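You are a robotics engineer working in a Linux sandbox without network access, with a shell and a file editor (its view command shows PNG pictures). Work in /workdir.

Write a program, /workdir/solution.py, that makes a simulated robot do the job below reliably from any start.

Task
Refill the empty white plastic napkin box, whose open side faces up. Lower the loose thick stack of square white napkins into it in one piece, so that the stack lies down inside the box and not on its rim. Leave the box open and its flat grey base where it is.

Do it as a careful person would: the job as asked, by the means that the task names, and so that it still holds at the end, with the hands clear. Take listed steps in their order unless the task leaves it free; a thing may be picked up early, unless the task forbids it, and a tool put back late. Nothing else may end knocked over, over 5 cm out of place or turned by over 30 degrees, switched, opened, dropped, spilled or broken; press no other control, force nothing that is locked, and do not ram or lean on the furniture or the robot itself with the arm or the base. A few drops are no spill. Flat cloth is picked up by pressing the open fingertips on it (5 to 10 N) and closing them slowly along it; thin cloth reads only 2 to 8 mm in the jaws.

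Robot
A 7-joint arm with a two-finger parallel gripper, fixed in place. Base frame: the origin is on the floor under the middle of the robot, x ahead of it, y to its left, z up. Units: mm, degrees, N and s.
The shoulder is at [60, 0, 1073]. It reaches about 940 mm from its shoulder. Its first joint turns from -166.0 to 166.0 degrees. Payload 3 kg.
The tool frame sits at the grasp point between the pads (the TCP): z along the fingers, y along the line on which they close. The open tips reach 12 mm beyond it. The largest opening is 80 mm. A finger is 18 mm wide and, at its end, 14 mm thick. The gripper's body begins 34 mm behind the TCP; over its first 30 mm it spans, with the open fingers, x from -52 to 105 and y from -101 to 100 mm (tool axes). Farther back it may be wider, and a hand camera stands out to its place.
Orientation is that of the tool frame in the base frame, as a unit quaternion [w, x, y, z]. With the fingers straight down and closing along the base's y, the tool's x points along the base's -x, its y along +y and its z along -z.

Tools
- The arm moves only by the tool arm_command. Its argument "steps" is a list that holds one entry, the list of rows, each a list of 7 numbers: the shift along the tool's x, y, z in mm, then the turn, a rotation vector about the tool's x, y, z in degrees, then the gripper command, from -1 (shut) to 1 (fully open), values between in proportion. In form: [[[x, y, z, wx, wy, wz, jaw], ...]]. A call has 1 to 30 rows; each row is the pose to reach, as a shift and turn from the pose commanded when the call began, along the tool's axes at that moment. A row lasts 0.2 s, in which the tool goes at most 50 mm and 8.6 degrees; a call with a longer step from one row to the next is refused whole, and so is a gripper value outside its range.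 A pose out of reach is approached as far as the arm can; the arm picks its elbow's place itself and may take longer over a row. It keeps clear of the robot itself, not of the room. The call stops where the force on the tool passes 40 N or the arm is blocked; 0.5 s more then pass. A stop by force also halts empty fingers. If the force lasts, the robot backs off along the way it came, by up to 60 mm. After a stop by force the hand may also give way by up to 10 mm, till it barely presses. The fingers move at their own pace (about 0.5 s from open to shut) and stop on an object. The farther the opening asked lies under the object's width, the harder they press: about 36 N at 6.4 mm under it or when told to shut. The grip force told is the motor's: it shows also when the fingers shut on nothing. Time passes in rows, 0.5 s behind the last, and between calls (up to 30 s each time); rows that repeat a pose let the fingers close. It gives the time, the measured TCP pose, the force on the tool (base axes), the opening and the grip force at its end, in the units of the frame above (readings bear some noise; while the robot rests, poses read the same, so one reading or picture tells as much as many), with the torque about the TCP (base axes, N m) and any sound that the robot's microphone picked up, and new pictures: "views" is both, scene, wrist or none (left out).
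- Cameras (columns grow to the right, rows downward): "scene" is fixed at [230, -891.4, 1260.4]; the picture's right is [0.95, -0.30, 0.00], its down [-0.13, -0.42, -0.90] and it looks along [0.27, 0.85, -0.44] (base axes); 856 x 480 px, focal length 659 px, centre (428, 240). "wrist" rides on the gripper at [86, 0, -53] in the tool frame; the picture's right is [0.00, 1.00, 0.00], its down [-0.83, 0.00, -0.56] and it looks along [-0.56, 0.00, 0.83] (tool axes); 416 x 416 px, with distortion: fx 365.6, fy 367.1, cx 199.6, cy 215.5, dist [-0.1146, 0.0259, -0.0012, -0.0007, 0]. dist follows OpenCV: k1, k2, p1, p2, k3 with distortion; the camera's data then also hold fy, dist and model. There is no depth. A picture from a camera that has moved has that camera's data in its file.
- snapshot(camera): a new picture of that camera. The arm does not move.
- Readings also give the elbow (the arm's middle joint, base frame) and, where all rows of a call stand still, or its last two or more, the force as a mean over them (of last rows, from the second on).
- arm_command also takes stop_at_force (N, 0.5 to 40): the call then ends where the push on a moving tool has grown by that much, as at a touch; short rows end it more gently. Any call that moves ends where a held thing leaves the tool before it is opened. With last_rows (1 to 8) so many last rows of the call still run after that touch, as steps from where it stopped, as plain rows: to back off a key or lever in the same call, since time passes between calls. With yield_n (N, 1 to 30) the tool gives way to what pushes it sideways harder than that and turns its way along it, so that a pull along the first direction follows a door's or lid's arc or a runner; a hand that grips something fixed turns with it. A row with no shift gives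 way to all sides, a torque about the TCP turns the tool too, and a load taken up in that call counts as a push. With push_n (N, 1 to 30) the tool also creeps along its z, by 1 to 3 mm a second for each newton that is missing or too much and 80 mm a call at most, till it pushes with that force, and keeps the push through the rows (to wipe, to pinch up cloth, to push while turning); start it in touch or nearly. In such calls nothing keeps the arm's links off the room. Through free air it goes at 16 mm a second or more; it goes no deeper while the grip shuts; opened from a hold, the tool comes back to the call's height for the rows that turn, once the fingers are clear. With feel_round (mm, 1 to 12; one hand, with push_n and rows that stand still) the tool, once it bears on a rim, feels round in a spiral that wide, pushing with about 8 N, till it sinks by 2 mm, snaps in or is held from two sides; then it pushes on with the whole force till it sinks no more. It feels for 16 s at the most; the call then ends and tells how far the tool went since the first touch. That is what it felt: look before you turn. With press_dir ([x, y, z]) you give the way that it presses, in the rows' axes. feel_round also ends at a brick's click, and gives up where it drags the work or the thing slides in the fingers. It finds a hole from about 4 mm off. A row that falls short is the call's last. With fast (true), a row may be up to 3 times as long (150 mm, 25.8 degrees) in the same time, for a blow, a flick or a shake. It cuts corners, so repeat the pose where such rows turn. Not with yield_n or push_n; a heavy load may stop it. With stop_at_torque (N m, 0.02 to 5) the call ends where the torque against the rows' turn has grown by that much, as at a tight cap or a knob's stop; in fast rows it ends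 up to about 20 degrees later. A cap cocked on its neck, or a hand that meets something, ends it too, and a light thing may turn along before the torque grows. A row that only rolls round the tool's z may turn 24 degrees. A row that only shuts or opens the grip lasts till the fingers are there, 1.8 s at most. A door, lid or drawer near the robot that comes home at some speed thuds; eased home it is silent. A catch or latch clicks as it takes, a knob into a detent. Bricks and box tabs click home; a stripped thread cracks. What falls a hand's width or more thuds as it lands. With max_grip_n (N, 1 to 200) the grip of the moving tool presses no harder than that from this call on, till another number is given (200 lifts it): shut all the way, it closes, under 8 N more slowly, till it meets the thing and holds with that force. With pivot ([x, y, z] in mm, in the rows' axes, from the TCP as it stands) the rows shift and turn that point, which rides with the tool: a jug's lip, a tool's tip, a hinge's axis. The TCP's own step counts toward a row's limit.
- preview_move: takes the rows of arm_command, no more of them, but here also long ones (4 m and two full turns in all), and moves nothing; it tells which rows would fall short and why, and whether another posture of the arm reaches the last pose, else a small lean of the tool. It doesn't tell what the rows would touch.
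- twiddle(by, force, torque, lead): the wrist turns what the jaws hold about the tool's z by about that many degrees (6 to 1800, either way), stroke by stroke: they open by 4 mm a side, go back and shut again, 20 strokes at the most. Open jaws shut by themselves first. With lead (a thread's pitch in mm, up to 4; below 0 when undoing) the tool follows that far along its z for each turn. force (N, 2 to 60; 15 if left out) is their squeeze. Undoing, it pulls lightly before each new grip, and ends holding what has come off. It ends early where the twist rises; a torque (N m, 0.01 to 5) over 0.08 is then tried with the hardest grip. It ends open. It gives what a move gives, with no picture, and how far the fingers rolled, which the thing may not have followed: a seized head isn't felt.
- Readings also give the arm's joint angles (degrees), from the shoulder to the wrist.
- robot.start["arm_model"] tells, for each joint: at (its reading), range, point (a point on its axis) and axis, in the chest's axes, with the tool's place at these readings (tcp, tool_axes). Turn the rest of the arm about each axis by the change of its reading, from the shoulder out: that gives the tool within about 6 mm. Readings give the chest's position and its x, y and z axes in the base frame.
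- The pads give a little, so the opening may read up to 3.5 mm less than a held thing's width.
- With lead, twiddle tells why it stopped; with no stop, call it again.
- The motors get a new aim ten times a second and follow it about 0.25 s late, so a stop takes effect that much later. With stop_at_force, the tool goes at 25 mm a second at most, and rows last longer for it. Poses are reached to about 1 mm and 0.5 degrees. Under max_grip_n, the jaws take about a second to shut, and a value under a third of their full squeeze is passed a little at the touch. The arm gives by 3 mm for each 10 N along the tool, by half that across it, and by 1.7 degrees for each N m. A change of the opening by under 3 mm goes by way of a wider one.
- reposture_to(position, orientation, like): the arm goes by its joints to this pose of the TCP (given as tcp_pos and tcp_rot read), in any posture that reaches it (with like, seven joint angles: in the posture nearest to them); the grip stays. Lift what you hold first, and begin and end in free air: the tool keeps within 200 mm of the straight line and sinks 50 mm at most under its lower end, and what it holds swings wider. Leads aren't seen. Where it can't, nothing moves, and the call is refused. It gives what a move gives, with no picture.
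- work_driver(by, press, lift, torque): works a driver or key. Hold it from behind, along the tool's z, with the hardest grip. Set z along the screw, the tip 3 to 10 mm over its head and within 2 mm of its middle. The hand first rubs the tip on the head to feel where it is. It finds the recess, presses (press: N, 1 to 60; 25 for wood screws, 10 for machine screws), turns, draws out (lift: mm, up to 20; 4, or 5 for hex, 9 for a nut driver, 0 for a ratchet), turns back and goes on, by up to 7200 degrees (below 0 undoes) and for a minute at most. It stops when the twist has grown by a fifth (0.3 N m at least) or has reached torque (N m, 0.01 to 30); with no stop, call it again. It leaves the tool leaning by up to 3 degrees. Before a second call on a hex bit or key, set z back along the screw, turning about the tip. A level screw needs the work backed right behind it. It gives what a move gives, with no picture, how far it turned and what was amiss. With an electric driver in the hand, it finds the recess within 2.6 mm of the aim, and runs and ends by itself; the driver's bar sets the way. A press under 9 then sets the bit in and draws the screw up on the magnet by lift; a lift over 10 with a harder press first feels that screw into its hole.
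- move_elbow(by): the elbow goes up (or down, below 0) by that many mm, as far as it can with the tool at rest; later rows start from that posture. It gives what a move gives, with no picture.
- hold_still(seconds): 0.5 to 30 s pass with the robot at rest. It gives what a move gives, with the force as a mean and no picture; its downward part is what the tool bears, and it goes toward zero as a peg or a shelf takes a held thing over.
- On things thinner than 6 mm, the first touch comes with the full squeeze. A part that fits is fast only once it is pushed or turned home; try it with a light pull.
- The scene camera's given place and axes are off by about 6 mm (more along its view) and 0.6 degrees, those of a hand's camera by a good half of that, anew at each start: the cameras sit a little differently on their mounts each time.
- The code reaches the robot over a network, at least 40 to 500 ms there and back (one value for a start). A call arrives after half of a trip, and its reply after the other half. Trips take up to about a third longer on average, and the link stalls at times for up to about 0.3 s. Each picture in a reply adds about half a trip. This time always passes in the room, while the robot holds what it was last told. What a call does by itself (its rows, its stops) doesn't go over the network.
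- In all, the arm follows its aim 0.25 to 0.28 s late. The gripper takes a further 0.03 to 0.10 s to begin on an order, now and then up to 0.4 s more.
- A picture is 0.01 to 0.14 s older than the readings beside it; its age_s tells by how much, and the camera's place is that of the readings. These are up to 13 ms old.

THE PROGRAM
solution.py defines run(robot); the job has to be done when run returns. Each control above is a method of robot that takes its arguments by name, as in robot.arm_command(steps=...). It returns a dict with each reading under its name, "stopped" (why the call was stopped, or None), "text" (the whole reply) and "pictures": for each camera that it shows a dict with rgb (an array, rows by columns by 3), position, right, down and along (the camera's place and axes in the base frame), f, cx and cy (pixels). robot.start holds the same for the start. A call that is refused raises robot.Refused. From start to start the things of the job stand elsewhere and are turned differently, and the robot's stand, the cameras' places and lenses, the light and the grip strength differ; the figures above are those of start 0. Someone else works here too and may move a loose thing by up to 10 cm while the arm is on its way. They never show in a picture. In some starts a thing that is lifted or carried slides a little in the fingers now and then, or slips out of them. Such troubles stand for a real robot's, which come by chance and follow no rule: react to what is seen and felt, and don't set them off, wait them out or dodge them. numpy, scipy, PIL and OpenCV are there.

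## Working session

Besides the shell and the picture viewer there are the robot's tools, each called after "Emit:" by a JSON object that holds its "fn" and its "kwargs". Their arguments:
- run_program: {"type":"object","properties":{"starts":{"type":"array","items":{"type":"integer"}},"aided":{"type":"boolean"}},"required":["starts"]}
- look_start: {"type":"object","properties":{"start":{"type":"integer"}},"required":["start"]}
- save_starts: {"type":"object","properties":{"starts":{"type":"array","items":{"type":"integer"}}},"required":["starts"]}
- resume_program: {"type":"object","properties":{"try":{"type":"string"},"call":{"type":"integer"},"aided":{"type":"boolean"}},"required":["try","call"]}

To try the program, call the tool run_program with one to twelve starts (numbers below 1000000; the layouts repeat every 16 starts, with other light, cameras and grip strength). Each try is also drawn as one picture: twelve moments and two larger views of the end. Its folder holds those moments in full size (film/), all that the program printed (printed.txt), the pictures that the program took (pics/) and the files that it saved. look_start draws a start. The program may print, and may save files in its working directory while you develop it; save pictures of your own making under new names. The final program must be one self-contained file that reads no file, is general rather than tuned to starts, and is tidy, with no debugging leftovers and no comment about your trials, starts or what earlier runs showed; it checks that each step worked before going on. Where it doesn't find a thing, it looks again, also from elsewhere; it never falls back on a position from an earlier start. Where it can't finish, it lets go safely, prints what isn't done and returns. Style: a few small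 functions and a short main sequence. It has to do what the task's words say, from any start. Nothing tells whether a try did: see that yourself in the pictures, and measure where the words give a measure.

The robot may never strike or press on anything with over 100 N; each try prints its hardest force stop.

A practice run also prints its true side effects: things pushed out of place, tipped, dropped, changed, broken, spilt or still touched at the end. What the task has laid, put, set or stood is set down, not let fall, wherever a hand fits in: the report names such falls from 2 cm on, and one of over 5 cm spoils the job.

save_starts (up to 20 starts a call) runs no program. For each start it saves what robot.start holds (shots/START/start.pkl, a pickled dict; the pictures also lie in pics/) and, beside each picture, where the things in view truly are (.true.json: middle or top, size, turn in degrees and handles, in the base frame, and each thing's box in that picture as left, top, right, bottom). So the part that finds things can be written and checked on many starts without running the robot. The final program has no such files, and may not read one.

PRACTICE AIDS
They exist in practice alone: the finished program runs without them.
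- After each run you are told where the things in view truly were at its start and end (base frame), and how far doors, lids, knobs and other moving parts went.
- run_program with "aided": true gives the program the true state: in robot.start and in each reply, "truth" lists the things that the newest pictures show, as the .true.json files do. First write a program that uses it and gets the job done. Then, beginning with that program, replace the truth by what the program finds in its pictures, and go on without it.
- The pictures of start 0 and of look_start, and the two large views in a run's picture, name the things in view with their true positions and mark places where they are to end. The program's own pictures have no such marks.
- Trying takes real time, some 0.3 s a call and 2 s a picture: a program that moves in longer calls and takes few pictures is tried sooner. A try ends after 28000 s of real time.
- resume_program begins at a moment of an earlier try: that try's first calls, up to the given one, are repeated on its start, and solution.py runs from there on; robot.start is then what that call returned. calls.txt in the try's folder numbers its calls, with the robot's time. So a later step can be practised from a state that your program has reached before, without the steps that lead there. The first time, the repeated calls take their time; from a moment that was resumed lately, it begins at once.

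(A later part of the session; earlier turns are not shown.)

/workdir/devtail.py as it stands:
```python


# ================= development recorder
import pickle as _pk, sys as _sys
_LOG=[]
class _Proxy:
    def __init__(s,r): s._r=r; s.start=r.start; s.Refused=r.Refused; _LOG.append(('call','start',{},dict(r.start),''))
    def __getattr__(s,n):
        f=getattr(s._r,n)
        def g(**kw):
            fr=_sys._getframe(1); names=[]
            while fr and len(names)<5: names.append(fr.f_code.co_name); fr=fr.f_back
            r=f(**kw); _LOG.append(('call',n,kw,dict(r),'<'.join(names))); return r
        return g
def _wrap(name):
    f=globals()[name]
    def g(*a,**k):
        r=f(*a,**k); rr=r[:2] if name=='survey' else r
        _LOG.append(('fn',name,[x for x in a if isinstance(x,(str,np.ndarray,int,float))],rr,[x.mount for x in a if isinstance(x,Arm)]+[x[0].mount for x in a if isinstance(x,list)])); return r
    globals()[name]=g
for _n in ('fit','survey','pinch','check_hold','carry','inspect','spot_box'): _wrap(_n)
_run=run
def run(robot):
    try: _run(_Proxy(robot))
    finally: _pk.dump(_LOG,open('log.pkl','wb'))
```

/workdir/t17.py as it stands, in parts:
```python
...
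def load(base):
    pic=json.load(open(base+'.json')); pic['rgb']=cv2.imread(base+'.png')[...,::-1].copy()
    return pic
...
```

View /workdir/runs/024_start301/film.png

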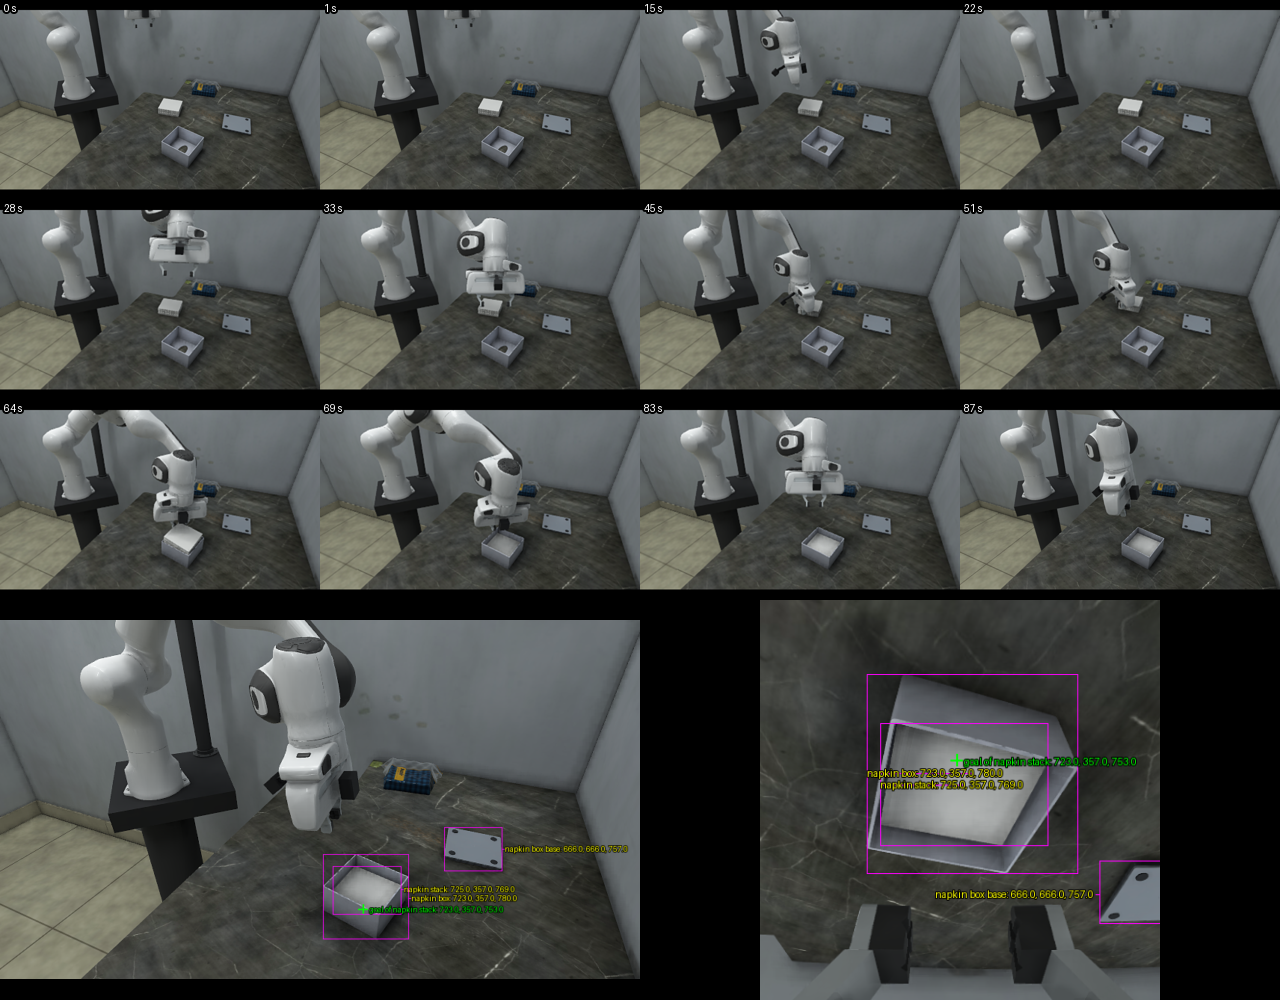

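Emit:
{"fn": "run_program", "kwargs": {"starts": [311,312,313,314,315,41006,52007,63018,74029,85030,96041,107052]}}

```text
start 311: the program ran to its end; ended at 86 s after 71 calls; force stops 0; side effects: none; picture: runs/025_start311/film.png
truly, at the start (base frame, mm): napkin stack middle [403.0, 332.0, 767.0]; napkin wrapper middle [283.0, 619.0, 769.0]; napkin box middle [564.0, 232.0, 780.0], turned -32.0 degrees
truly, at the end (base frame, mm): napkin stack middle [560.0, 231.0, 769.0]; napkin box top [563.0, 232.0, 753.0], turned -32.0 degrees; napkin box middle [563.0, 232.0, 780.0], turned -32.0 degrees; napkin box base middle [631.0, 560.0, 757.0], turned -43.0 degrees
The stack lies in the box.

start 312: the program ran to its end; ended at 92 s after 71 calls; force stops 0; side effects: none; picture: runs/025_start312/film.png
truly, at the start (base frame, mm): napkin stack middle [438.0, 368.0, 767.0]; napkin box top [561.0, 218.0, 753.0], turned 34.0 degrees; napkin box middle [561.0, 218.0, 780.0], turned 34.0 degrees
truly, at the end (base frame, mm): napkin stack middle [558.0, 219.0, 769.0]; napkin box top [561.0, 218.0, 753.0], turned 34.0 degrees; napkin box middle [561.0, 218.0, 780.0], turned 34.0 degrees
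The stack lies in the box.

start 313: the program ran to its end; ended at 84 s after 71 calls; force stops 0; side effects: none; picture: runs/025_start313/film.png
truly, at the start (base frame, mm): napkin stack middle [438.0, 439.0, 767.0]
truly, at the end (base frame, mm): napkin stack middle [706.0, 499.0, 769.0]; napkin box top [705.0, 500.0, 753.0], turned -141.0 degrees; napkin box middle [705.0, 500.0, 780.0], turned -141.0 degrees; napkin box base middle [666.0, 667.0, 757.0], turned -43.0 degrees
The stack lies in the box.

start 314: the program ran to its end; ended at 91 s after 70 calls; force stops 0; side effects: none; picture: runs/025_start314/film.png
truly, at the start (base frame, mm): napkin stack middle [570.0, -100.0, 767.0]; napkin box top [503.0, -389.0, 753.0], turned 83.0 degrees; napkin box middle [503.0, -389.0, 780.0], turned 83.0 degrees
truly, at the end (base frame, mm): napkin stack middle [501.0, -385.0, 769.0]; napkin box top [502.0, -388.0, 753.0], turned 83.0 degrees; napkin box middle [502.0, -388.0, 780.0], turned 83.0 degrees
The stack lies in the box.

start 315: the program ran to its end; ended at 90 s after 74 calls; force stops 0; side effects: none; picture: runs/025_start315/film.png
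truly, at the start (base frame, mm): napkin stack middle [438.0, 368.0, 767.0]; napkin box top [681.0, 343.0, 753.0], turned 27.0 degrees; napkin box middle [681.0, 343.0, 780.0], turned 27.0 degrees; napkin wrapper middle [318.0, 655.0, 769.0]
truly, at the end (base frame, mm): napkin stack middle [681.0, 343.0, 769.0]; napkin box top [683.0, 344.0, 753.0], turned 30.0 degrees; napkin box middle [683.0, 344.0, 780.0], turned 30.0 degrees; napkin box base middle [666.0, 596.0, 757.0], turned -43.0 degrees
The stack lies in the box.

start 41006: the program ran to its end; ended at 96 s after 69 calls; force stops 0; side effects: none; picture: runs/025_start41006/film.png
truly, at the start (base frame, mm): napkin stack middle [368.0, 368.0, 767.0]; napkin box top [511.0, 114.0, 753.0], turned 48.0 degrees; napkin box middle [511.0, 114.0, 780.0], turned 48.0 degrees; napkin box base middle [596.0, 596.0, 757.0], turned -43.0 degrees
truly, at the end (base frame, mm): napkin stack middle [515.0, 112.0, 769.0]; napkin box top [515.0, 112.0, 753.0], turned 49.0 degrees; napkin box middle [515.0, 112.0, 780.0], turned 49.0 degrees
The stack lies in the box.

start 52007: the program ran to its end; ended at 94 s after 69 calls; force stops 0; side effects: none; picture: runs/025_start52007/film.png
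truly, at the start (base frame, mm): napkin stack middle [403.0, 332.0, 767.0]; napkin box middle [564.0, 232.0, 780.0], turned -32.0 degrees
truly, at the end (base frame, mm): napkin stack middle [563.0, 231.0, 769.0]; napkin box top [564.0, 232.0, 753.0], turned -32.0 degrees; napkin box middle [564.0, 232.0, 780.0], turned -32.0 degrees; napkin box base middle [631.0, 560.0, 757.0], turned -43.0 degrees
The stack lies in the box.

start 63018: the program ran to its end; ended at 98 s after 68 calls; force stops 0; side effects: none; picture: runs/025_start63018/film.png
truly, at the start (base frame, mm): napkin stack middle [570.0, -100.0, 767.0]
truly, at the end (base frame, mm): napkin stack middle [502.0, -387.0, 769.0]; napkin box top [503.0, -389.0, 753.0], turned 83.0 degrees; napkin box middle [503.0, -389.0, 780.0], turned 83.0 degrees
The stack lies in the box.

start 74029: the program ran to its end; ended at 98 s after 70 calls; force stops 0; side effects: none; picture: runs/025_start74029/film.png
truly, at the start (base frame, mm): napkin stack middle [438.0, 439.0, 767.0]
truly, at the end (base frame, mm): napkin stack middle [717.0, 360.0, 769.0]; napkin box top [717.0, 360.0, 753.0], turned -58.0 degrees; napkin box middle [717.0, 360.0, 780.0], turned -58.0 degrees; napkin box base middle [666.0, 667.0, 757.0], turned -43.0 degrees
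The stack lies in the box.

start 85030: the program ran to its end; ended at 103 s after 69 calls; force stops 0; side effects: none; picture: runs/025_start85030/film.png
truly, at the start (base frame, mm): napkin stack middle [438.0, 368.0, 767.0]; napkin box middle [643.0, 288.0, 780.0], turned 138.0 degrees
truly, at the end (base frame, mm): napkin stack middle [640.0, 289.0, 769.0]; napkin box top [643.0, 289.0, 753.0], turned 138.0 degrees; napkin box middle [643.0, 289.0, 780.0], turned 138.0 degrees; napkin box base middle [666.0, 596.0, 757.0], turned -43.0 degrees
The stack lies in the box.

start 96041: the program ran to its end; ended at 89 s after 71 calls; force stops 0; side effects: none; picture: runs/025_start96041/film.png
truly, at the start (base frame, mm): napkin stack middle [438.0, 438.0, 767.0]
truly, at the end (base frame, mm): napkin stack middle [704.0, 497.0, 769.0]; napkin box top [704.0, 498.0, 753.0], turned -142.0 degrees; napkin box middle [704.0, 498.0, 780.0], turned -142.0 degrees; napkin box base middle [666.0, 666.0, 757.0], turned -43.0 degrees
The stack lies in the box.

start 107052: the program ran to its end; ended at 111 s after 69 calls; force stops 0; side effects: none; picture: runs/025_start107052/film.png
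truly, at the start (base frame, mm): napkin stack middle [403.0, 403.0, 767.0]; napkin box top [618.0, 335.0, 753.0], turned -147.0 degrees; napkin box middle [618.0, 335.0, 780.0], turned -147.0 degrees
truly, at the end (base frame, mm): napkin stack middle [626.0, 337.0, 769.0]; napkin box top [626.0, 337.0, 753.0], turned -144.0 degrees; napkin box middle [626.0, 337.0, 780.0], turned -144.0 degrees; napkin box base middle [631.0, 631.0, 757.0], turned -43.0 degrees
The stack lies in the box.
```

Emit:
{"fn": "run_program", "kwargs": {"starts": [500000,511001,522002,533003,544004,555013,566014,577007,588024,599011,610019,621028]}}

```text
start 500000: the program ran to its end; ended at 103 s after 69 calls; force stops 0; side effects: none; picture: runs/026_start500000/film.png
truly, at the start (base frame, mm): napkin stack middle [520.0, -100.0, 767.0]; napkin wrapper middle [638.0, 188.0, 769.0]
truly, at the end (base frame, mm): napkin stack middle [495.0, -325.0, 769.0]; napkin box top [498.0, -326.0, 753.0], turned -65.0 degrees; napkin box middle [498.0, -326.0, 780.0], turned -65.0 degrees
The stack lies in the box.

start 511001: the program ran to its end; ended at 88 s after 72 calls; force stops 0; side effects: none; picture: runs/026_start511001/film.png
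truly, at the start (base frame, mm): napkin stack middle [438.0, 438.0, 767.0]
truly, at the end (base frame, mm): napkin stack middle [703.0, 496.0, 769.0]; napkin box top [704.0, 497.0, 753.0], turned -142.0 degrees; napkin box middle [704.0, 497.0, 780.0], turned -142.0 degrees; napkin box base middle [666.0, 666.0, 757.0], turned -43.0 degrees
The stack lies in the box.

start 522002: the program ran to its end; ended at 85 s after 69 calls; force stops 0; side effects: none; picture: runs/026_start522002/film.png
truly, at the start (base frame, mm): napkin stack middle [438.0, 368.0, 767.0]; napkin box top [730.0, 362.0, 753.0], turned -144.0 degrees; napkin wrapper middle [318.0, 655.0, 769.0]
truly, at the end (base frame, mm): napkin stack middle [731.0, 361.0, 769.0]; napkin box top [733.0, 362.0, 753.0], turned -141.0 degrees; napkin box middle [733.0, 362.0, 780.0], turned -141.0 degrees; napkin box base middle [666.0, 596.0, 757.0], turned -43.0 degrees
The stack lies in the box.

start 533003: the program ran to its end; ended at 108 s after 74 calls; force stops 0; side effects: none; picture: runs/026_start533003/film.png
truly, at the start (base frame, mm): napkin stack middle [438.0, 368.0, 767.0]; napkin box top [681.0, 343.0, 753.0], turned 27.0 degrees
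truly, at the end (base frame, mm): napkin stack middle [683.0, 343.0, 769.0]; napkin box top [681.0, 343.0, 753.0], turned 27.0 degrees; napkin box middle [681.0, 343.0, 780.0], turned 27.0 degrees; napkin box base middle [666.0, 596.0, 757.0], turned -43.0 degrees
The stack lies in the box.

start 544004: the program ran to its end; ended at 100 s after 77 calls; force stops 0; side effects: none; picture: runs/026_start544004/film.png
truly, at the start (base frame, mm): napkin stack middle [332.0, -474.0, 767.0]
truly, at the end (base frame, mm): napkin stack middle [391.0, -776.0, 769.0]; napkin box top [392.0, -777.0, 753.0], turned 146.0 degrees; napkin box middle [392.0, -777.0, 780.0], turned 146.0 degrees; napkin box base middle [560.0, -702.0, 757.0], turned -133.0 degrees
The stack lies in the box.

start 555013: the program ran to its end; ended at 103 s after 72 calls; force stops 0; side effects: none; picture: runs/026_start555013/film.png
truly, at the start (base frame, mm): napkin stack middle [403.0, 332.0, 767.0]; napkin wrapper middle [282.0, 619.0, 769.0]; napkin box base middle [631.0, 561.0, 757.0], turned -43.0 degrees
truly, at the end (base frame, mm): napkin stack middle [805.0, 145.0, 769.0]; napkin box top [803.0, 146.0, 753.0], turned 158.0 degrees; napkin box middle [803.0, 146.0, 780.0], turned 158.0 degrees; standing paper napkin middle [1018.0, -29.0, 840.0]; full napkin box middle [1018.0, -28.0, 785.0], turned -37.0 degrees; full napkin box base middle [1018.0, -28.0, 757.0], turned -37.0 degrees; salt shaker middle [1145.0, 156.0, 794.0], turned -45.0 degrees
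The stack lies in the box.

start 566014: the program ran to its end; ended at 485 s after 253 calls; force stops 0; side effects: none; picture: runs/026_start566014/film.png
truly, at the start (base frame, mm): napkin stack middle [368.0, 368.0, 767.0]; napkin box top [511.0, 114.0, 753.0], turned 48.0 degrees; napkin box middle [511.0, 114.0, 780.0], turned 48.0 degrees
truly, at the end (base frame, mm): napkin stack middle [434.0, 500.0, 770.0]; napkin box top [434.0, 504.0, 753.0], turned 72.0 degrees; napkin box middle [434.0, 504.0, 780.0], turned 72.0 degrees; napkin box base middle [596.0, 596.0, 757.0], turned -43.0 degrees; napkin wrapper middle [247.0, 655.0, 769.0]
Starting over: the stack has slipped in the fingers.
Starting over: the stack has slipped in the fingers.
The stack lies in the box.

start 577007: the program ran to its end; ended at 78 s after 66 calls; force stops 0; side effects: none; picture: runs/026_start577007/film.png
truly, at the start (base frame, mm): napkin stack middle [520.0, -100.0, 767.0]; napkin box top [356.0, -251.0, 753.0], turned -84.0 degrees; napkin box middle [356.0, -251.0, 780.0], turned -84.0 degrees
truly, at the end (base frame, mm): napkin stack middle [355.0, -250.0, 769.0]; napkin box top [356.0, -251.0, 753.0], turned -84.0 degrees; napkin box middle [356.0, -251.0, 780.0], turned -84.0 degrees
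The stack lies in the box.

start 588024: the program ran to its end; ended at 107 s after 70 calls; force stops 0; side effects: none; picture: runs/026_start588024/film.png
truly, at the start (base frame, mm): napkin stack middle [438.0, 368.0, 767.0]; napkin box top [561.0, 218.0, 753.0], turned 34.0 degrees; napkin box middle [561.0, 218.0, 780.0], turned 34.0 degrees
truly, at the end (base frame, mm): napkin stack middle [559.0, 218.0, 769.0]; napkin box top [561.0, 218.0, 753.0], turned 34.0 degrees; napkin box middle [561.0, 218.0, 780.0], turned 34.0 degrees
The stack lies in the box.

start 599011: the program ran to its end; ended at 102 s after 71 calls; force stops 0; side effects: none; picture: runs/026_start599011/film.png
truly, at the start (base frame, mm): napkin stack middle [368.0, 368.0, 767.0]; napkin box top [582.0, 263.0, 753.0], turned 55.0 degrees; napkin box middle [582.0, 263.0, 780.0], turned 55.0 degrees
truly, at the end (base frame, mm): napkin stack middle [580.0, 262.0, 769.0]; napkin box top [582.0, 262.0, 753.0], turned 54.0 degrees; napkin box middle [582.0, 262.0, 780.0], turned 54.0 degrees; napkin box base middle [596.0, 596.0, 757.0], turned -43.0 degrees
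The stack lies in the box.

start 610019: the program ran to its end; ended at 87 s after 72 calls; force stops 0; side effects: none; picture: runs/026_start610019/film.png
truly, at the start (base frame, mm): napkin stack middle [368.0, 368.0, 767.0]
truly, at the end (base frame, mm): napkin stack middle [579.0, 261.0, 769.0]; napkin box top [581.0, 262.0, 753.0], turned 54.0 degrees; napkin box middle [581.0, 262.0, 780.0], turned 54.0 degrees; napkin box base middle [596.0, 596.0, 757.0], turned -43.0 degrees
The stack lies in the box.

start 621028: the program ran to its end; ended at 92 s after 76 calls; force stops 0; side effects: none; picture: runs/026_start621028/film.png
truly, at the start (base frame, mm): napkin stack middle [332.0, -474.0, 767.0]
truly, at the end (base frame, mm): napkin stack middle [393.0, -776.0, 769.0]; napkin box top [394.0, -778.0, 753.0], turned 146.0 degrees; napkin box middle [394.0, -778.0, 780.0], turned 146.0 degrees; napkin box base middle [560.0, -702.0, 757.0], turned -133.0 degrees
The stack lies in the box.
```

Emit:
{"fn": "run_program", "kwargs": {"starts": [7001,7002,7003,7004,7005,7006,7007,7008,7009,7010,7012,7013]}}

```text
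start 7001: the program ran to its end; ended at 83 s after 70 calls; force stops 0; side effects: none; picture: runs/027_start7001/film.png
truly, at the start (base frame, mm): napkin stack middle [438.0, 438.0, 767.0]; napkin wrapper middle [318.0, 725.0, 769.0]; napkin box middle [704.0, 498.0, 780.0], turned -142.0 degrees
truly, at the end (base frame, mm): napkin stack middle [705.0, 497.0, 769.0]; napkin box top [705.0, 499.0, 753.0], turned -142.0 degrees; napkin box middle [705.0, 499.0, 780.0], turned -142.0 degrees; napkin box base middle [666.0, 666.0, 757.0], turned -43.0 degrees
The stack lies in the box.

start 7002: the program ran to its end; ended at 94 s after 69 calls; force stops 0; side effects: none; picture: runs/027_start7002/film.png
truly, at the start (base frame, mm): napkin stack middle [570.0, -100.0, 767.0]; napkin box top [503.0, -389.0, 753.0], turned 83.0 degrees; napkin box middle [503.0, -389.0, 780.0], turned 83.0 degrees
truly, at the end (base frame, mm): napkin stack middle [502.0, -386.0, 769.0]; napkin box top [503.0, -388.0, 753.0], turned 83.0 degrees; napkin box middle [503.0, -388.0, 780.0], turned 83.0 degrees
The stack lies in the box.

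start 7003: the program ran to its end; ended at 87 s after 73 calls; force stops 0; side effects: none; picture: runs/027_start7003/film.png
truly, at the start (base frame, mm): napkin stack middle [438.0, 368.0, 767.0]; napkin wrapper middle [318.0, 655.0, 769.0]
truly, at the end (base frame, mm): napkin stack middle [679.0, 345.0, 769.0]; napkin box top [681.0, 344.0, 753.0], turned 27.0 degrees; napkin box middle [681.0, 344.0, 780.0], turned 27.0 degrees; napkin box base middle [666.0, 596.0, 757.0], turned -43.0 degrees
The stack lies in the box.

start 7004: the program ran to its end; ended at 84 s after 69 calls; force stops 0; side effects: none; picture: runs/027_start7004/film.png
truly, at the start (base frame, mm): napkin stack middle [403.0, 403.0, 767.0]; napkin wrapper middle [283.0, 690.0, 769.0]
truly, at the end (base frame, mm): napkin stack middle [616.0, 336.0, 769.0]; napkin box top [618.0, 335.0, 753.0], turned -147.0 degrees; napkin box middle [618.0, 335.0, 780.0], turned -147.0 degrees; napkin box base middle [631.0, 631.0, 757.0], turned -43.0 degrees
The stack lies in the box.

start 7005: the program ran to its end; ended at 92 s after 69 calls; force stops 0; side effects: none; picture: runs/027_start7005/film.png
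truly, at the start (base frame, mm): napkin stack middle [438.0, 438.0, 767.0]
truly, at the end (base frame, mm): napkin stack middle [716.0, 355.0, 769.0]; napkin box top [718.0, 358.0, 753.0], turned -58.0 degrees; napkin box middle [718.0, 358.0, 780.0], turned -58.0 degrees; napkin box base middle [666.0, 666.0, 757.0], turned -43.0 degrees
The stack lies in the box.

start 7006: the program ran to its end; ended at 95 s after 68 calls; force stops 0; side effects: none; picture: runs/027_start7006/film.png
truly, at the start (base frame, mm): napkin stack middle [368.0, 368.0, 767.0]; napkin box top [511.0, 114.0, 753.0], turned 48.0 degrees; napkin box middle [511.0, 114.0, 780.0], turned 48.0 degrees
truly, at the end (base frame, mm): napkin stack middle [514.0, 112.0, 769.0]; napkin box top [515.0, 113.0, 753.0], turned 49.0 degrees; napkin box middle [515.0, 113.0, 780.0], turned 49.0 degrees
The stack lies in the box.

start 7007: the program ran to its end; ended at 79 s after 65 calls; force stops 0; side effects: none; picture: runs/027_start7007/film.png
truly, at the start (base frame, mm): napkin stack middle [520.0, -100.0, 767.0]; napkin wrapper middle [638.0, 188.0, 769.0]; napkin box middle [356.0, -251.0, 780.0], turned -84.0 degrees; napkin box base middle [842.0, -100.0, 757.0], turned -88.0 degrees
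truly, at the end (base frame, mm): napkin stack middle [353.0, -250.0, 769.0]; napkin box top [355.0, -251.0, 753.0], turned -84.0 degrees; napkin box middle [355.0, -251.0, 780.0], turned -84.0 degrees
The stack lies in the box.

start 7008: the program ran to its end; ended at 79 s after 66 calls; force stops 0; side effects: none; picture: runs/027_start7008/film.png
truly, at the start (base frame, mm): napkin stack middle [520.0, -100.0, 767.0]; napkin wrapper middle [638.0, 188.0, 769.0]; napkin box middle [499.0, -327.0, 780.0], turned -65.0 degrees
truly, at the end (base frame, mm): napkin stack middle [495.0, -327.0, 769.0]; napkin box top [498.0, -327.0, 753.0], turned -65.0 degrees; napkin box middle [498.0, -327.0, 780.0], turned -65.0 degrees
The stack lies in the box.

start 7009: the program ran to its end; ended at 96 s after 70 calls; force stops 0; side effects: none; picture: runs/027_start7009/film.png
truly, at the start (base frame, mm): napkin stack middle [438.0, 368.0, 767.0]; napkin wrapper middle [318.0, 655.0, 769.0]
truly, at the end (base frame, mm): napkin stack middle [576.0, 166.0, 769.0]; napkin box top [579.0, 167.0, 753.0], turned -98.0 degrees; napkin box middle [579.0, 167.0, 780.0], turned -98.0 degrees
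The stack lies in the box.

start 7010: the program ran to its end; ended at 103 s after 70 calls; force stops 0; side effects: none; picture: runs/027_start7010/film.png
truly, at the start (base frame, mm): napkin stack middle [438.0, 368.0, 767.0]
truly, at the end (base frame, mm): napkin stack middle [732.0, 359.0, 769.0]; napkin box top [733.0, 359.0, 753.0], turned -142.0 degrees; napkin box middle [733.0, 359.0, 780.0], turned -142.0 degrees; napkin box base middle [666.0, 596.0, 757.0], turned -43.0 degrees
The stack lies in the box.

start 7012: the program ran to its end; ended at 110 s after 76 calls; force stops 0; side effects: none; picture: runs/027_start7012/film.png
truly, at the start (base frame, mm): napkin stack middle [332.0, -474.0, 767.0]
truly, at the end (base frame, mm): napkin stack middle [391.0, -775.0, 769.0]; napkin box top [392.0, -777.0, 753.0], turned 145.0 degrees; napkin box middle [392.0, -777.0, 780.0], turned 145.0 degrees; napkin box base middle [560.0, -702.0, 757.0], turned -133.0 degrees
The stack lies in the box.

start 7013: the program ran to its end; ended at 88 s after 71 calls; force stops 0; side effects: none; picture: runs/027_start7013/film.png
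truly, at the start (base frame, mm): napkin stack middle [403.0, 332.0, 767.0]; napkin box top [803.0, 146.0, 753.0], turned 157.0 degrees
truly, at the end (base frame, mm): napkin stack middle [804.0, 146.0, 769.0]; napkin box top [805.0, 147.0, 753.0], turned 160.0 degrees; napkin box middle [805.0, 147.0, 780.0], turned 160.0 degrees; standing paper napkin middle [1018.0, -29.0, 840.0]; full napkin box middle [1018.0, -28.0, 785.0], turned -37.0 degrees; full napkin box base middle [1018.0, -28.0, 757.0], turned -37.0 degrees; salt shaker middle [1146.0, 156.0, 794.0], turned -45.0 degrees
The stack lies in the box.
```

View /workdir/runs/026_start566014/film.png

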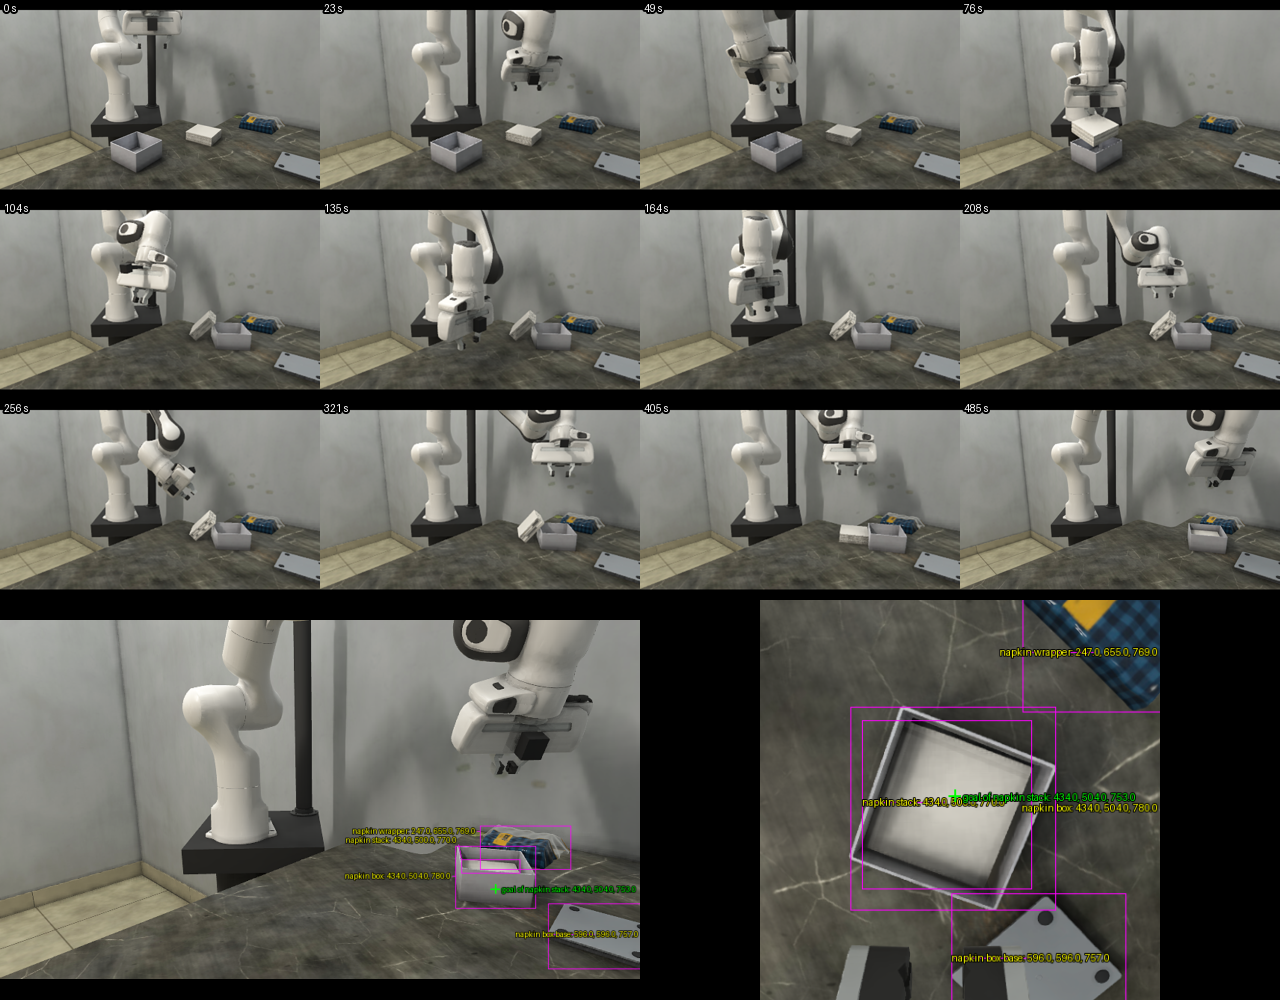

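```bash
cd /workdir && cmp main.py solution.py; ls runs/026_start566014/pics/*.png | xargs -n1 basename | tr '\n' ' '; echo; cat runs/026_start566014/calls.txt | awk '{printf "%s:%s:%s  ",$1,$2,substr($4,1,4)}'
```

```text
000_scene.png 000_wrist.png 002_scene.png 006_wrist.png 009_wrist.png 013_wrist.png 017_wrist.png 019_scene.png 022_wrist.png 025_wrist.png 029_wrist.png 032_wrist.png 036_wrist.png 039_wrist.png 046_wrist.png 051_wrist.png 054_wrist.png 055_wrist.png 058_wrist.png 069_wrist.png 072_wrist.png 076_wrist.png 080_wrist.png 084_wrist.png 114_wrist.png 118_wrist.png 121_wrist.png 125_wrist.png 128_wrist.png 132_wrist.png 135_wrist.png 138_wrist.png 141_wrist.png 143_scene.png 146_wrist.png 149_wrist.png 153_wrist.png 156_wrist.png 160_wrist.png 162_wrist.png 171_wrist.png 175_wrist.png 186_wrist.png 189_wrist.png 192_wrist.png 195_wrist.png 199_wrist.png 226_wrist.png 229_wrist.png 232_wrist.png 235_wrist.png 239_wrist.png 242_wrist.png 245_wrist.png 248_wrist.png 251_wrist.png 254_wrist.png 260_wrist.png 264_wrist.png 266_wrist.png 267_wrist.png 271_wrist.png 282_wrist.png 286_wrist.png 289_wrist.png 292_wrist.png 
1:1.1:arm_  2:1.5:snap  3:8.8:arm_  4:10.5:arm_  5:10.9:snap  6:11.8:prev  7:13.5:arm_  8:13.9:snap  9:14.5:prev  10:18.7:arm_  11:19.1:snap  12:19.7:prev  13:22.9:arm_  14:23.3:snap  15:26.1:arm_  16:26.5:snap  17:33.4:arm_  18:33.9:snap  19:34.5:prev  20:36.3:arm_  21:36.7:snap  22:37.3:prev  23:41.5:arm_  24:41.9:snap  25:42.5:prev  26:45.6:arm_  27:46.0:snap  28:49.1:arm_  29:53.7:arm_  30:54.1:snap  31:55.9:arm_  32:56.3:snap  33:59.1:arm_  34:60.4:arm_  35:63.4:arm_  36:64.7:arm_  37:66.6:arm_  38:67.0:snap  39:69.2:arm_  40:69.7:prev  41:72.3:arm_  42:72.8:snap  43:75.8:arm_  44:76.2:snap  45:77.0:snap  46:77.7:prev  47:79.0:arm_  48:79.4:snap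  49:81.7:arm_  50:85.8:arm_  51:91.3:arm_  52:94.2:arm_  53:95.5:arm_  54:98.2:arm_  55:100.8:arm_  56:101.2:snap  57:101.9:prev  58:103.6:arm_  59:104.0:snap  60:104.7:prev  61:108.8:arm_  62:109.2:snap  63:109.9:prev  64:113.0:arm_  65:113.4:snap  66:118.8:arm_  67:120.5:arm_  68:120.9:snap  69:123.8:arm_  70:124.2:prev  71:128.0:arm_  72:131.1:arm_  73:135.0:arm_  74:137.3:arm_  75:137.7:prev  76:141.3:arm_  77:144.6:arm_  78:148.5:arm_  79:150.9:arm_  80:151.3:prev  81:154.8:arm_  82:158.2:arm_  83:161.9:arm_  84:164.2:arm_  85:164.7:prev  86:168.3:arm_  87:171.6:arm_  88:175.6:arm_  89:177.9:arm_  90:182.8:arm_  91:184.7:arm_  92:185.2:snap  93:185.8:prev  94:187.6:arm_  95:188.1:snap  96:188.7:prev  97:192.8:arm_  98:193.2:snap  99:193.8:prev  100:197.0:arm_  101:197.4:snap  102:202.7:arm_  103:205.2:arm_  104:205.6:snap  105:206.3:prev  106:208.1:arm_  107:208.5:snap  108:209.1:prev  109:213.2:arm_  110:213.7:snap  111:214.3:prev  112:217.4:arm_  113:217.8:snap  114:223.1:arm_  115:223.5:snap  116:228.7:arm_  117:229.1:snap  118:236.1:arm_  119:237.8:arm_  120:238.2:snap  121:238.9:prev  122:240.6:arm_  123:241.1:snap  124:241.7:prev  125:245.9:arm_  126:246.3:snap  127:247.0:prev  128:250.1:arm_  129:250.5:snap  130:252.2:arm_  131:255.8:arm_  132:256.2:snap  133:257.9:arm_  134:258.3:snap  135:261.1:arm_  136:262.4:arm_  137:263.8:arm_  138:265.1:arm_  139:268.1:arm_  140:269.4:arm_  141:271.3:arm_  142:271.7:snap  143:273.9:arm_  144:274.3:prev  145:276.0:arm_  146:276.5:snap  147:279.2:arm_  148:281.1:arm_  149:286.0:arm_  150:287.5:arm_  151:290.5:arm_  152:293.2:arm_  153:298.1:arm_  154:302.3:arm_  155:302.7:snap  156:303.4:prev  157:305.1:arm_  158:305.6:snap  159:306.2:prev  160:310.3:arm_  161:310.8:snap  162:311.4:prev  163:314.5:arm_  164:314.9:snap  165:320.8:arm_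  166:322.5:arm_  167:322.9:snap  168:325.8:arm_  169:326.2:prev  170:330.2:arm_  171:333.6:arm_  172:337.5:arm_  173:339.9:arm_  174:340.3:prev  175:343.8:arm_  176:346.9:arm_  177:350.9:arm_  178:353.0:arm_  179:353.4:prev  180:356.9:arm_  181:360.1:arm_  182:364.0:arm_  183:366.3:arm_  184:366.7:prev  185:370.3:arm_  186:373.6:arm_  187:377.5:arm_  188:379.8:arm_  189:384.8:arm_  190:386.9:arm_  191:387.3:snap  192:388.0:prev  193:389.8:arm_  194:390.2:snap  195:390.8:prev  196:394.9:arm_  197:395.4:snap  198:396.0:prev  199:399.1:arm_  200:399.5:snap  201:405.2:arm_  202:407.0:arm_  203:407.4:snap  204:408.1:prev  205:409.8:arm_  206:410.2:snap  207:410.8:prev  208:415.0:arm_  209:415.4:snap  210:416.0:prev  211:419.1:arm_  212:419.6:snap  213:421.3:arm_  214:425.4:arm_  215:425.9:snap  216:427.6:arm_  217:428.0:snap  218:430.8:arm_  219:432.2:arm_  220:435.1:arm_  221:436.4:arm_  222:438.3:arm_  223:438.8:snap  224:441.2:arm_  225:441.6:prev  226:444.2:arm_  227:444.7:snap  228:447.5:arm_  229:447.9:snap  230:448.7:snap  231:449.3:prev  232:450.6:arm_  233:451.1:snap  234:451.8:prev  235:453.4:arm_  236:456.4:arm_  237:458.9:arm_  238:460.5:arm_  239:461.8:arm_  240:463.3:arm_  241:466.1:arm_  242:471.0:arm_  243:472.1:arm_  244:472.5:snap  245:473.2:prev  246:475.0:arm_  247:475.4:snap  248:476.0:prev  249:480.1:arm_  250:480.6:snap  251:481.2:prev  252:484.3:arm_  253:484.7:snap  
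```

```bash
cd /workdir && python3 - <<'E'
from PIL import Image
import json
names=['036_wrist','039_wrist','046_wrist','051_wrist','054_wrist','055_wrist','058_wrist','069_wrist']
W=Image.new('RGB',(416*4,416*2))
for i,n in enumerate(names):
    W.paste(Image.open(f'runs/026_start566014/pics/{n}.png'),(416*(i%4),416*(i//4)))
    print(n,json.load(open(f'runs/026_start566014/pics/{n}.json'))['position'])
W.save('/tmp/m566.png')
E
ls runs/026_start566014/film; cat mk.sh; cat faults.py; cat exhead.py
```

```text
036_wrist [385.4, 222.5, 943.4]
039_wrist [381.7, 222.8, 864.0]
046_wrist [385.4, 222.6, 863.8]
051_wrist [373.1, 155.3, 921.7]
054_wrist [361.8, 110.0, 924.9]
055_wrist [361.8, 110.0, 924.9]
058_wrist [362.2, 111.9, 921.8]
069_wrist [553.4, 84.0, 1124.4]
00_0s.png
01_23s.png
02_49s.png
03_76s.png
04_104s.png
05_135s.png
06_164s.png
07_208s.png
08_256s.png
09_321s.png
10_405s.png
11_485s.png
mk () 
{ 
    ( cat main.py exhead.py faults.py;
    echo "FAULTS=$1; ATS=$2; SEED=$3";
    cat devtail.py ) > solution.py;
    python3 -c "import solution"
}

import random
_F={'n':0}
def _off(lo,hi,turn):
    a=_F['r'].uniform(0,2*np.pi); d=_F['r'].uniform(lo,hi); t=_F['r'].uniform(-turn,turn)
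    print('   offset',round(d*np.cos(a)),round(d*np.sin(a)),round(t))
    return lambda T: pose((d*np.cos(a),d*np.sin(a),0))@T@pose(turn=(0,0,t))
_find,_check,_lower,_insp,_run0,_nudge,_put=find,check_hold,lower,inspect,run,nudge,put_back
def find(arm,kind,*l):
    T=_find(arm,kind,*l)
    if _F['f']==kind: _F['f']=None; T=_off(15,100,20)(T)
    return T
def check_hold(arm,p):
    _F['n']+=1
    if _F['f'] in('slip','slide') and _F['n']==_F['at']:
        if _F['f']=='slip': arm.robot.arm_command(steps=[[[0,0,0,0,0,0,.3]]*3]); arm.grip(0)
        else:
            arm.grip(0,_F['r'].uniform(3,7)); arm.grip(0)
        _F['f']=None; truth(arm,f'   after fault gap {arm.gap()}')
    return _check(arm,p)
def lower(arm,held,box):
    if _F['f']=='entry': _F['f']=None; box=_off(8,12,0)(box)
    _lower(arm,held,box)
def inspect(arm,box):
    r=_insp(arm,box); truth(arm,'   inspect: '+r[1]); return r
def put_back(arm,t):
    _put(arm,t); truth(arm,'   put back')
def run(robot):
    _F['r']=r=random.Random(int(robot.start['pictures']['wrist']['rgb'].sum())+SEED); _F['f']=r.choice(FAULTS); _F['at']=r.choice(ATS); print('FAULT',_F['f'],_F['at'])
    _run0(robot)
_search=search
def search(view,kind,plane,reach):
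    if BLIND and view.grey.shape[1]>500: return []
    r=_search(view,kind,plane,reach)
    if reach==400: print('   lookout',kind,[(round(float(s),2),T[:2,3].round()) for s,T in r])
    return r
BLIND=False


# ================= experiment
np.set_printoptions(precision=1,suppress=True,linewidth=170)
def xarm(robot):
    st=dict(robot.start); st['pictures']=robot.snapshot(camera='wrist')['pictures']
    class R:
        start=st
        def __getattr__(s,n): return getattr(robot,n)
    a=Arm(R()); a.jaw=-1.0 if st['finger_force']>1 else st['finger_gap']/40-1
    return a
def truth(arm,tag='',show=True):
    t={}
    for cam in ('scene','wrist'):
        for x in arm.robot.snapshot(camera=cam).get('truth') or []:
            if 'centre' in x: t[x['name']]=x
    s,b=t.get('napkin stack'),t.get('napkin box')
    if show: print(tag,'tcp',arm.pose()[:3,3],'F',arm.now['wrist_force'],'stack',s and s['centre'],'box',b and (b['centre'],b['yaw']),arm.now['stopped'])
    return s,b
```

View /tmp/m566.png

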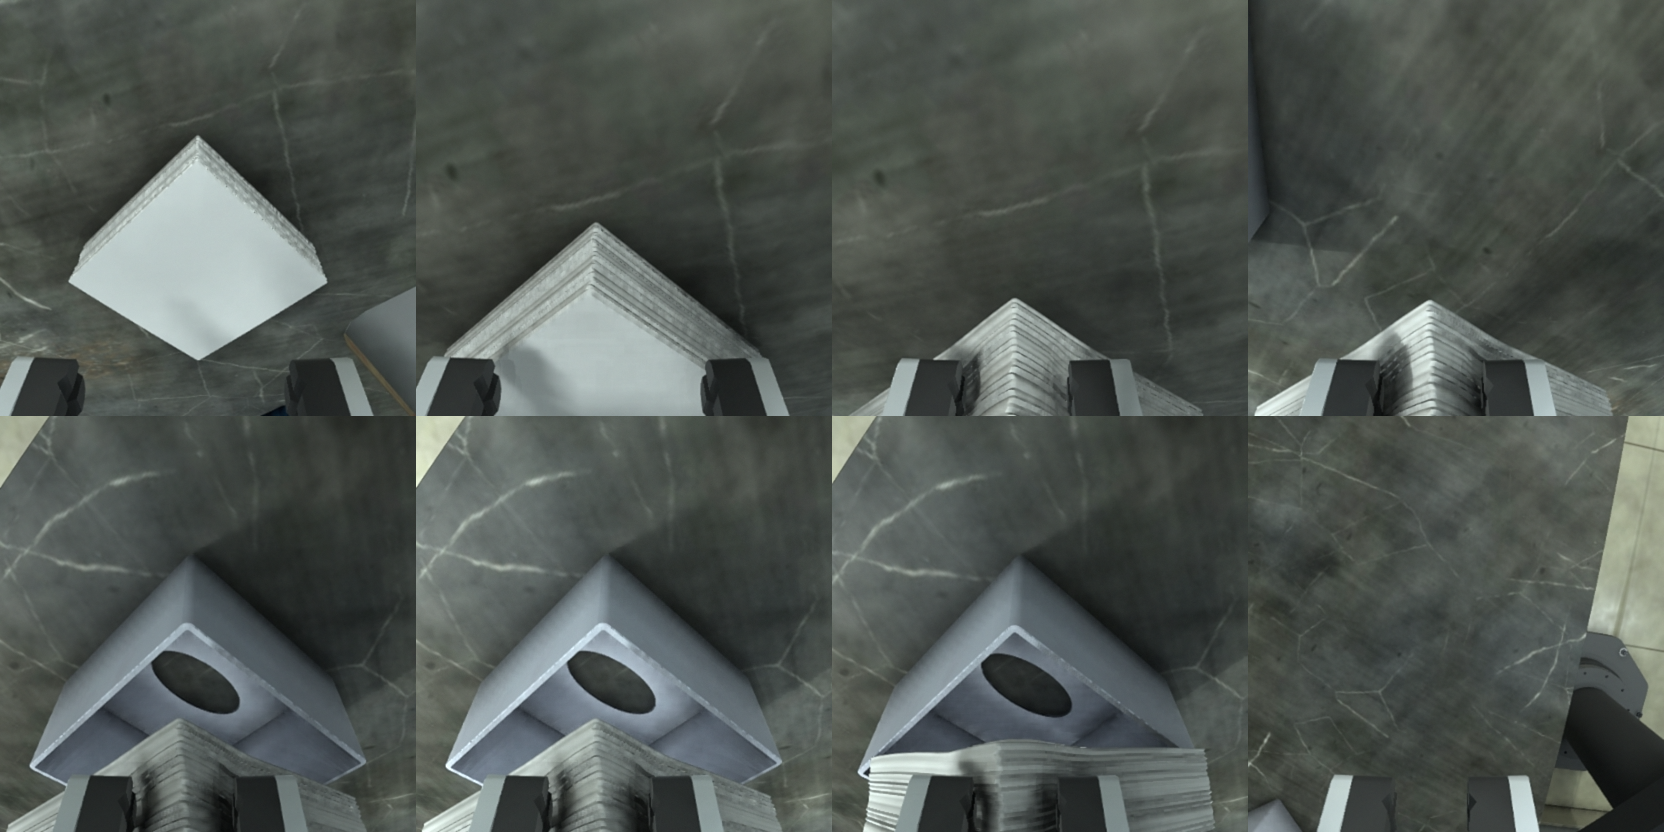

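```bash
cd /workdir && cp main.py main_v24.py && cat main.py devtail.py > solution.py && python3 -c "import solution" && tail -5 show.py
```

```text
            if t: print(f"  {n} {e[1]} gap {now['finger_gap']} est {place(e[3],(0,0,-17))} true {place(np.linalg.inv(T),t['centre'])} dyaw {w90(yaw(T@e[3])-syaw(t)):.1f}")
            else: print(f"  {n} {e[1]} gap {now['finger_gap']} est {place(e[3],(0,0,-17))}")
        elif e[1]=='filled': print(f"  {n} filled",e[3])
if __name__=='__main__':
    for d in sorted(glob.glob('runs/'+sys.argv[1]+'*')): show(d,len(sys.argv)>2)
```

Emit:
{"fn": "run_program", "kwargs": {"starts": [566014], "aided": true}}

```text
start 566014: the program ran to its end; ended at 112 s after 68 calls; force stops 0; side effects: none; picture: runs/028_start566014/film.png
truly, at the start (base frame, mm): napkin stack middle [368.0, 368.0, 767.0]; napkin box top [511.0, 114.0, 753.0], turned 48.0 degrees; napkin box middle [511.0, 114.0, 780.0], turned 48.0 degrees
truly, at the end (base frame, mm): napkin stack middle [516.0, 112.0, 769.0]; napkin box top [515.0, 113.0, 753.0], turned 49.0 degrees; napkin box middle [515.0, 113.0, 780.0], turned 49.0 degrees
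The stack lies in the box.
```

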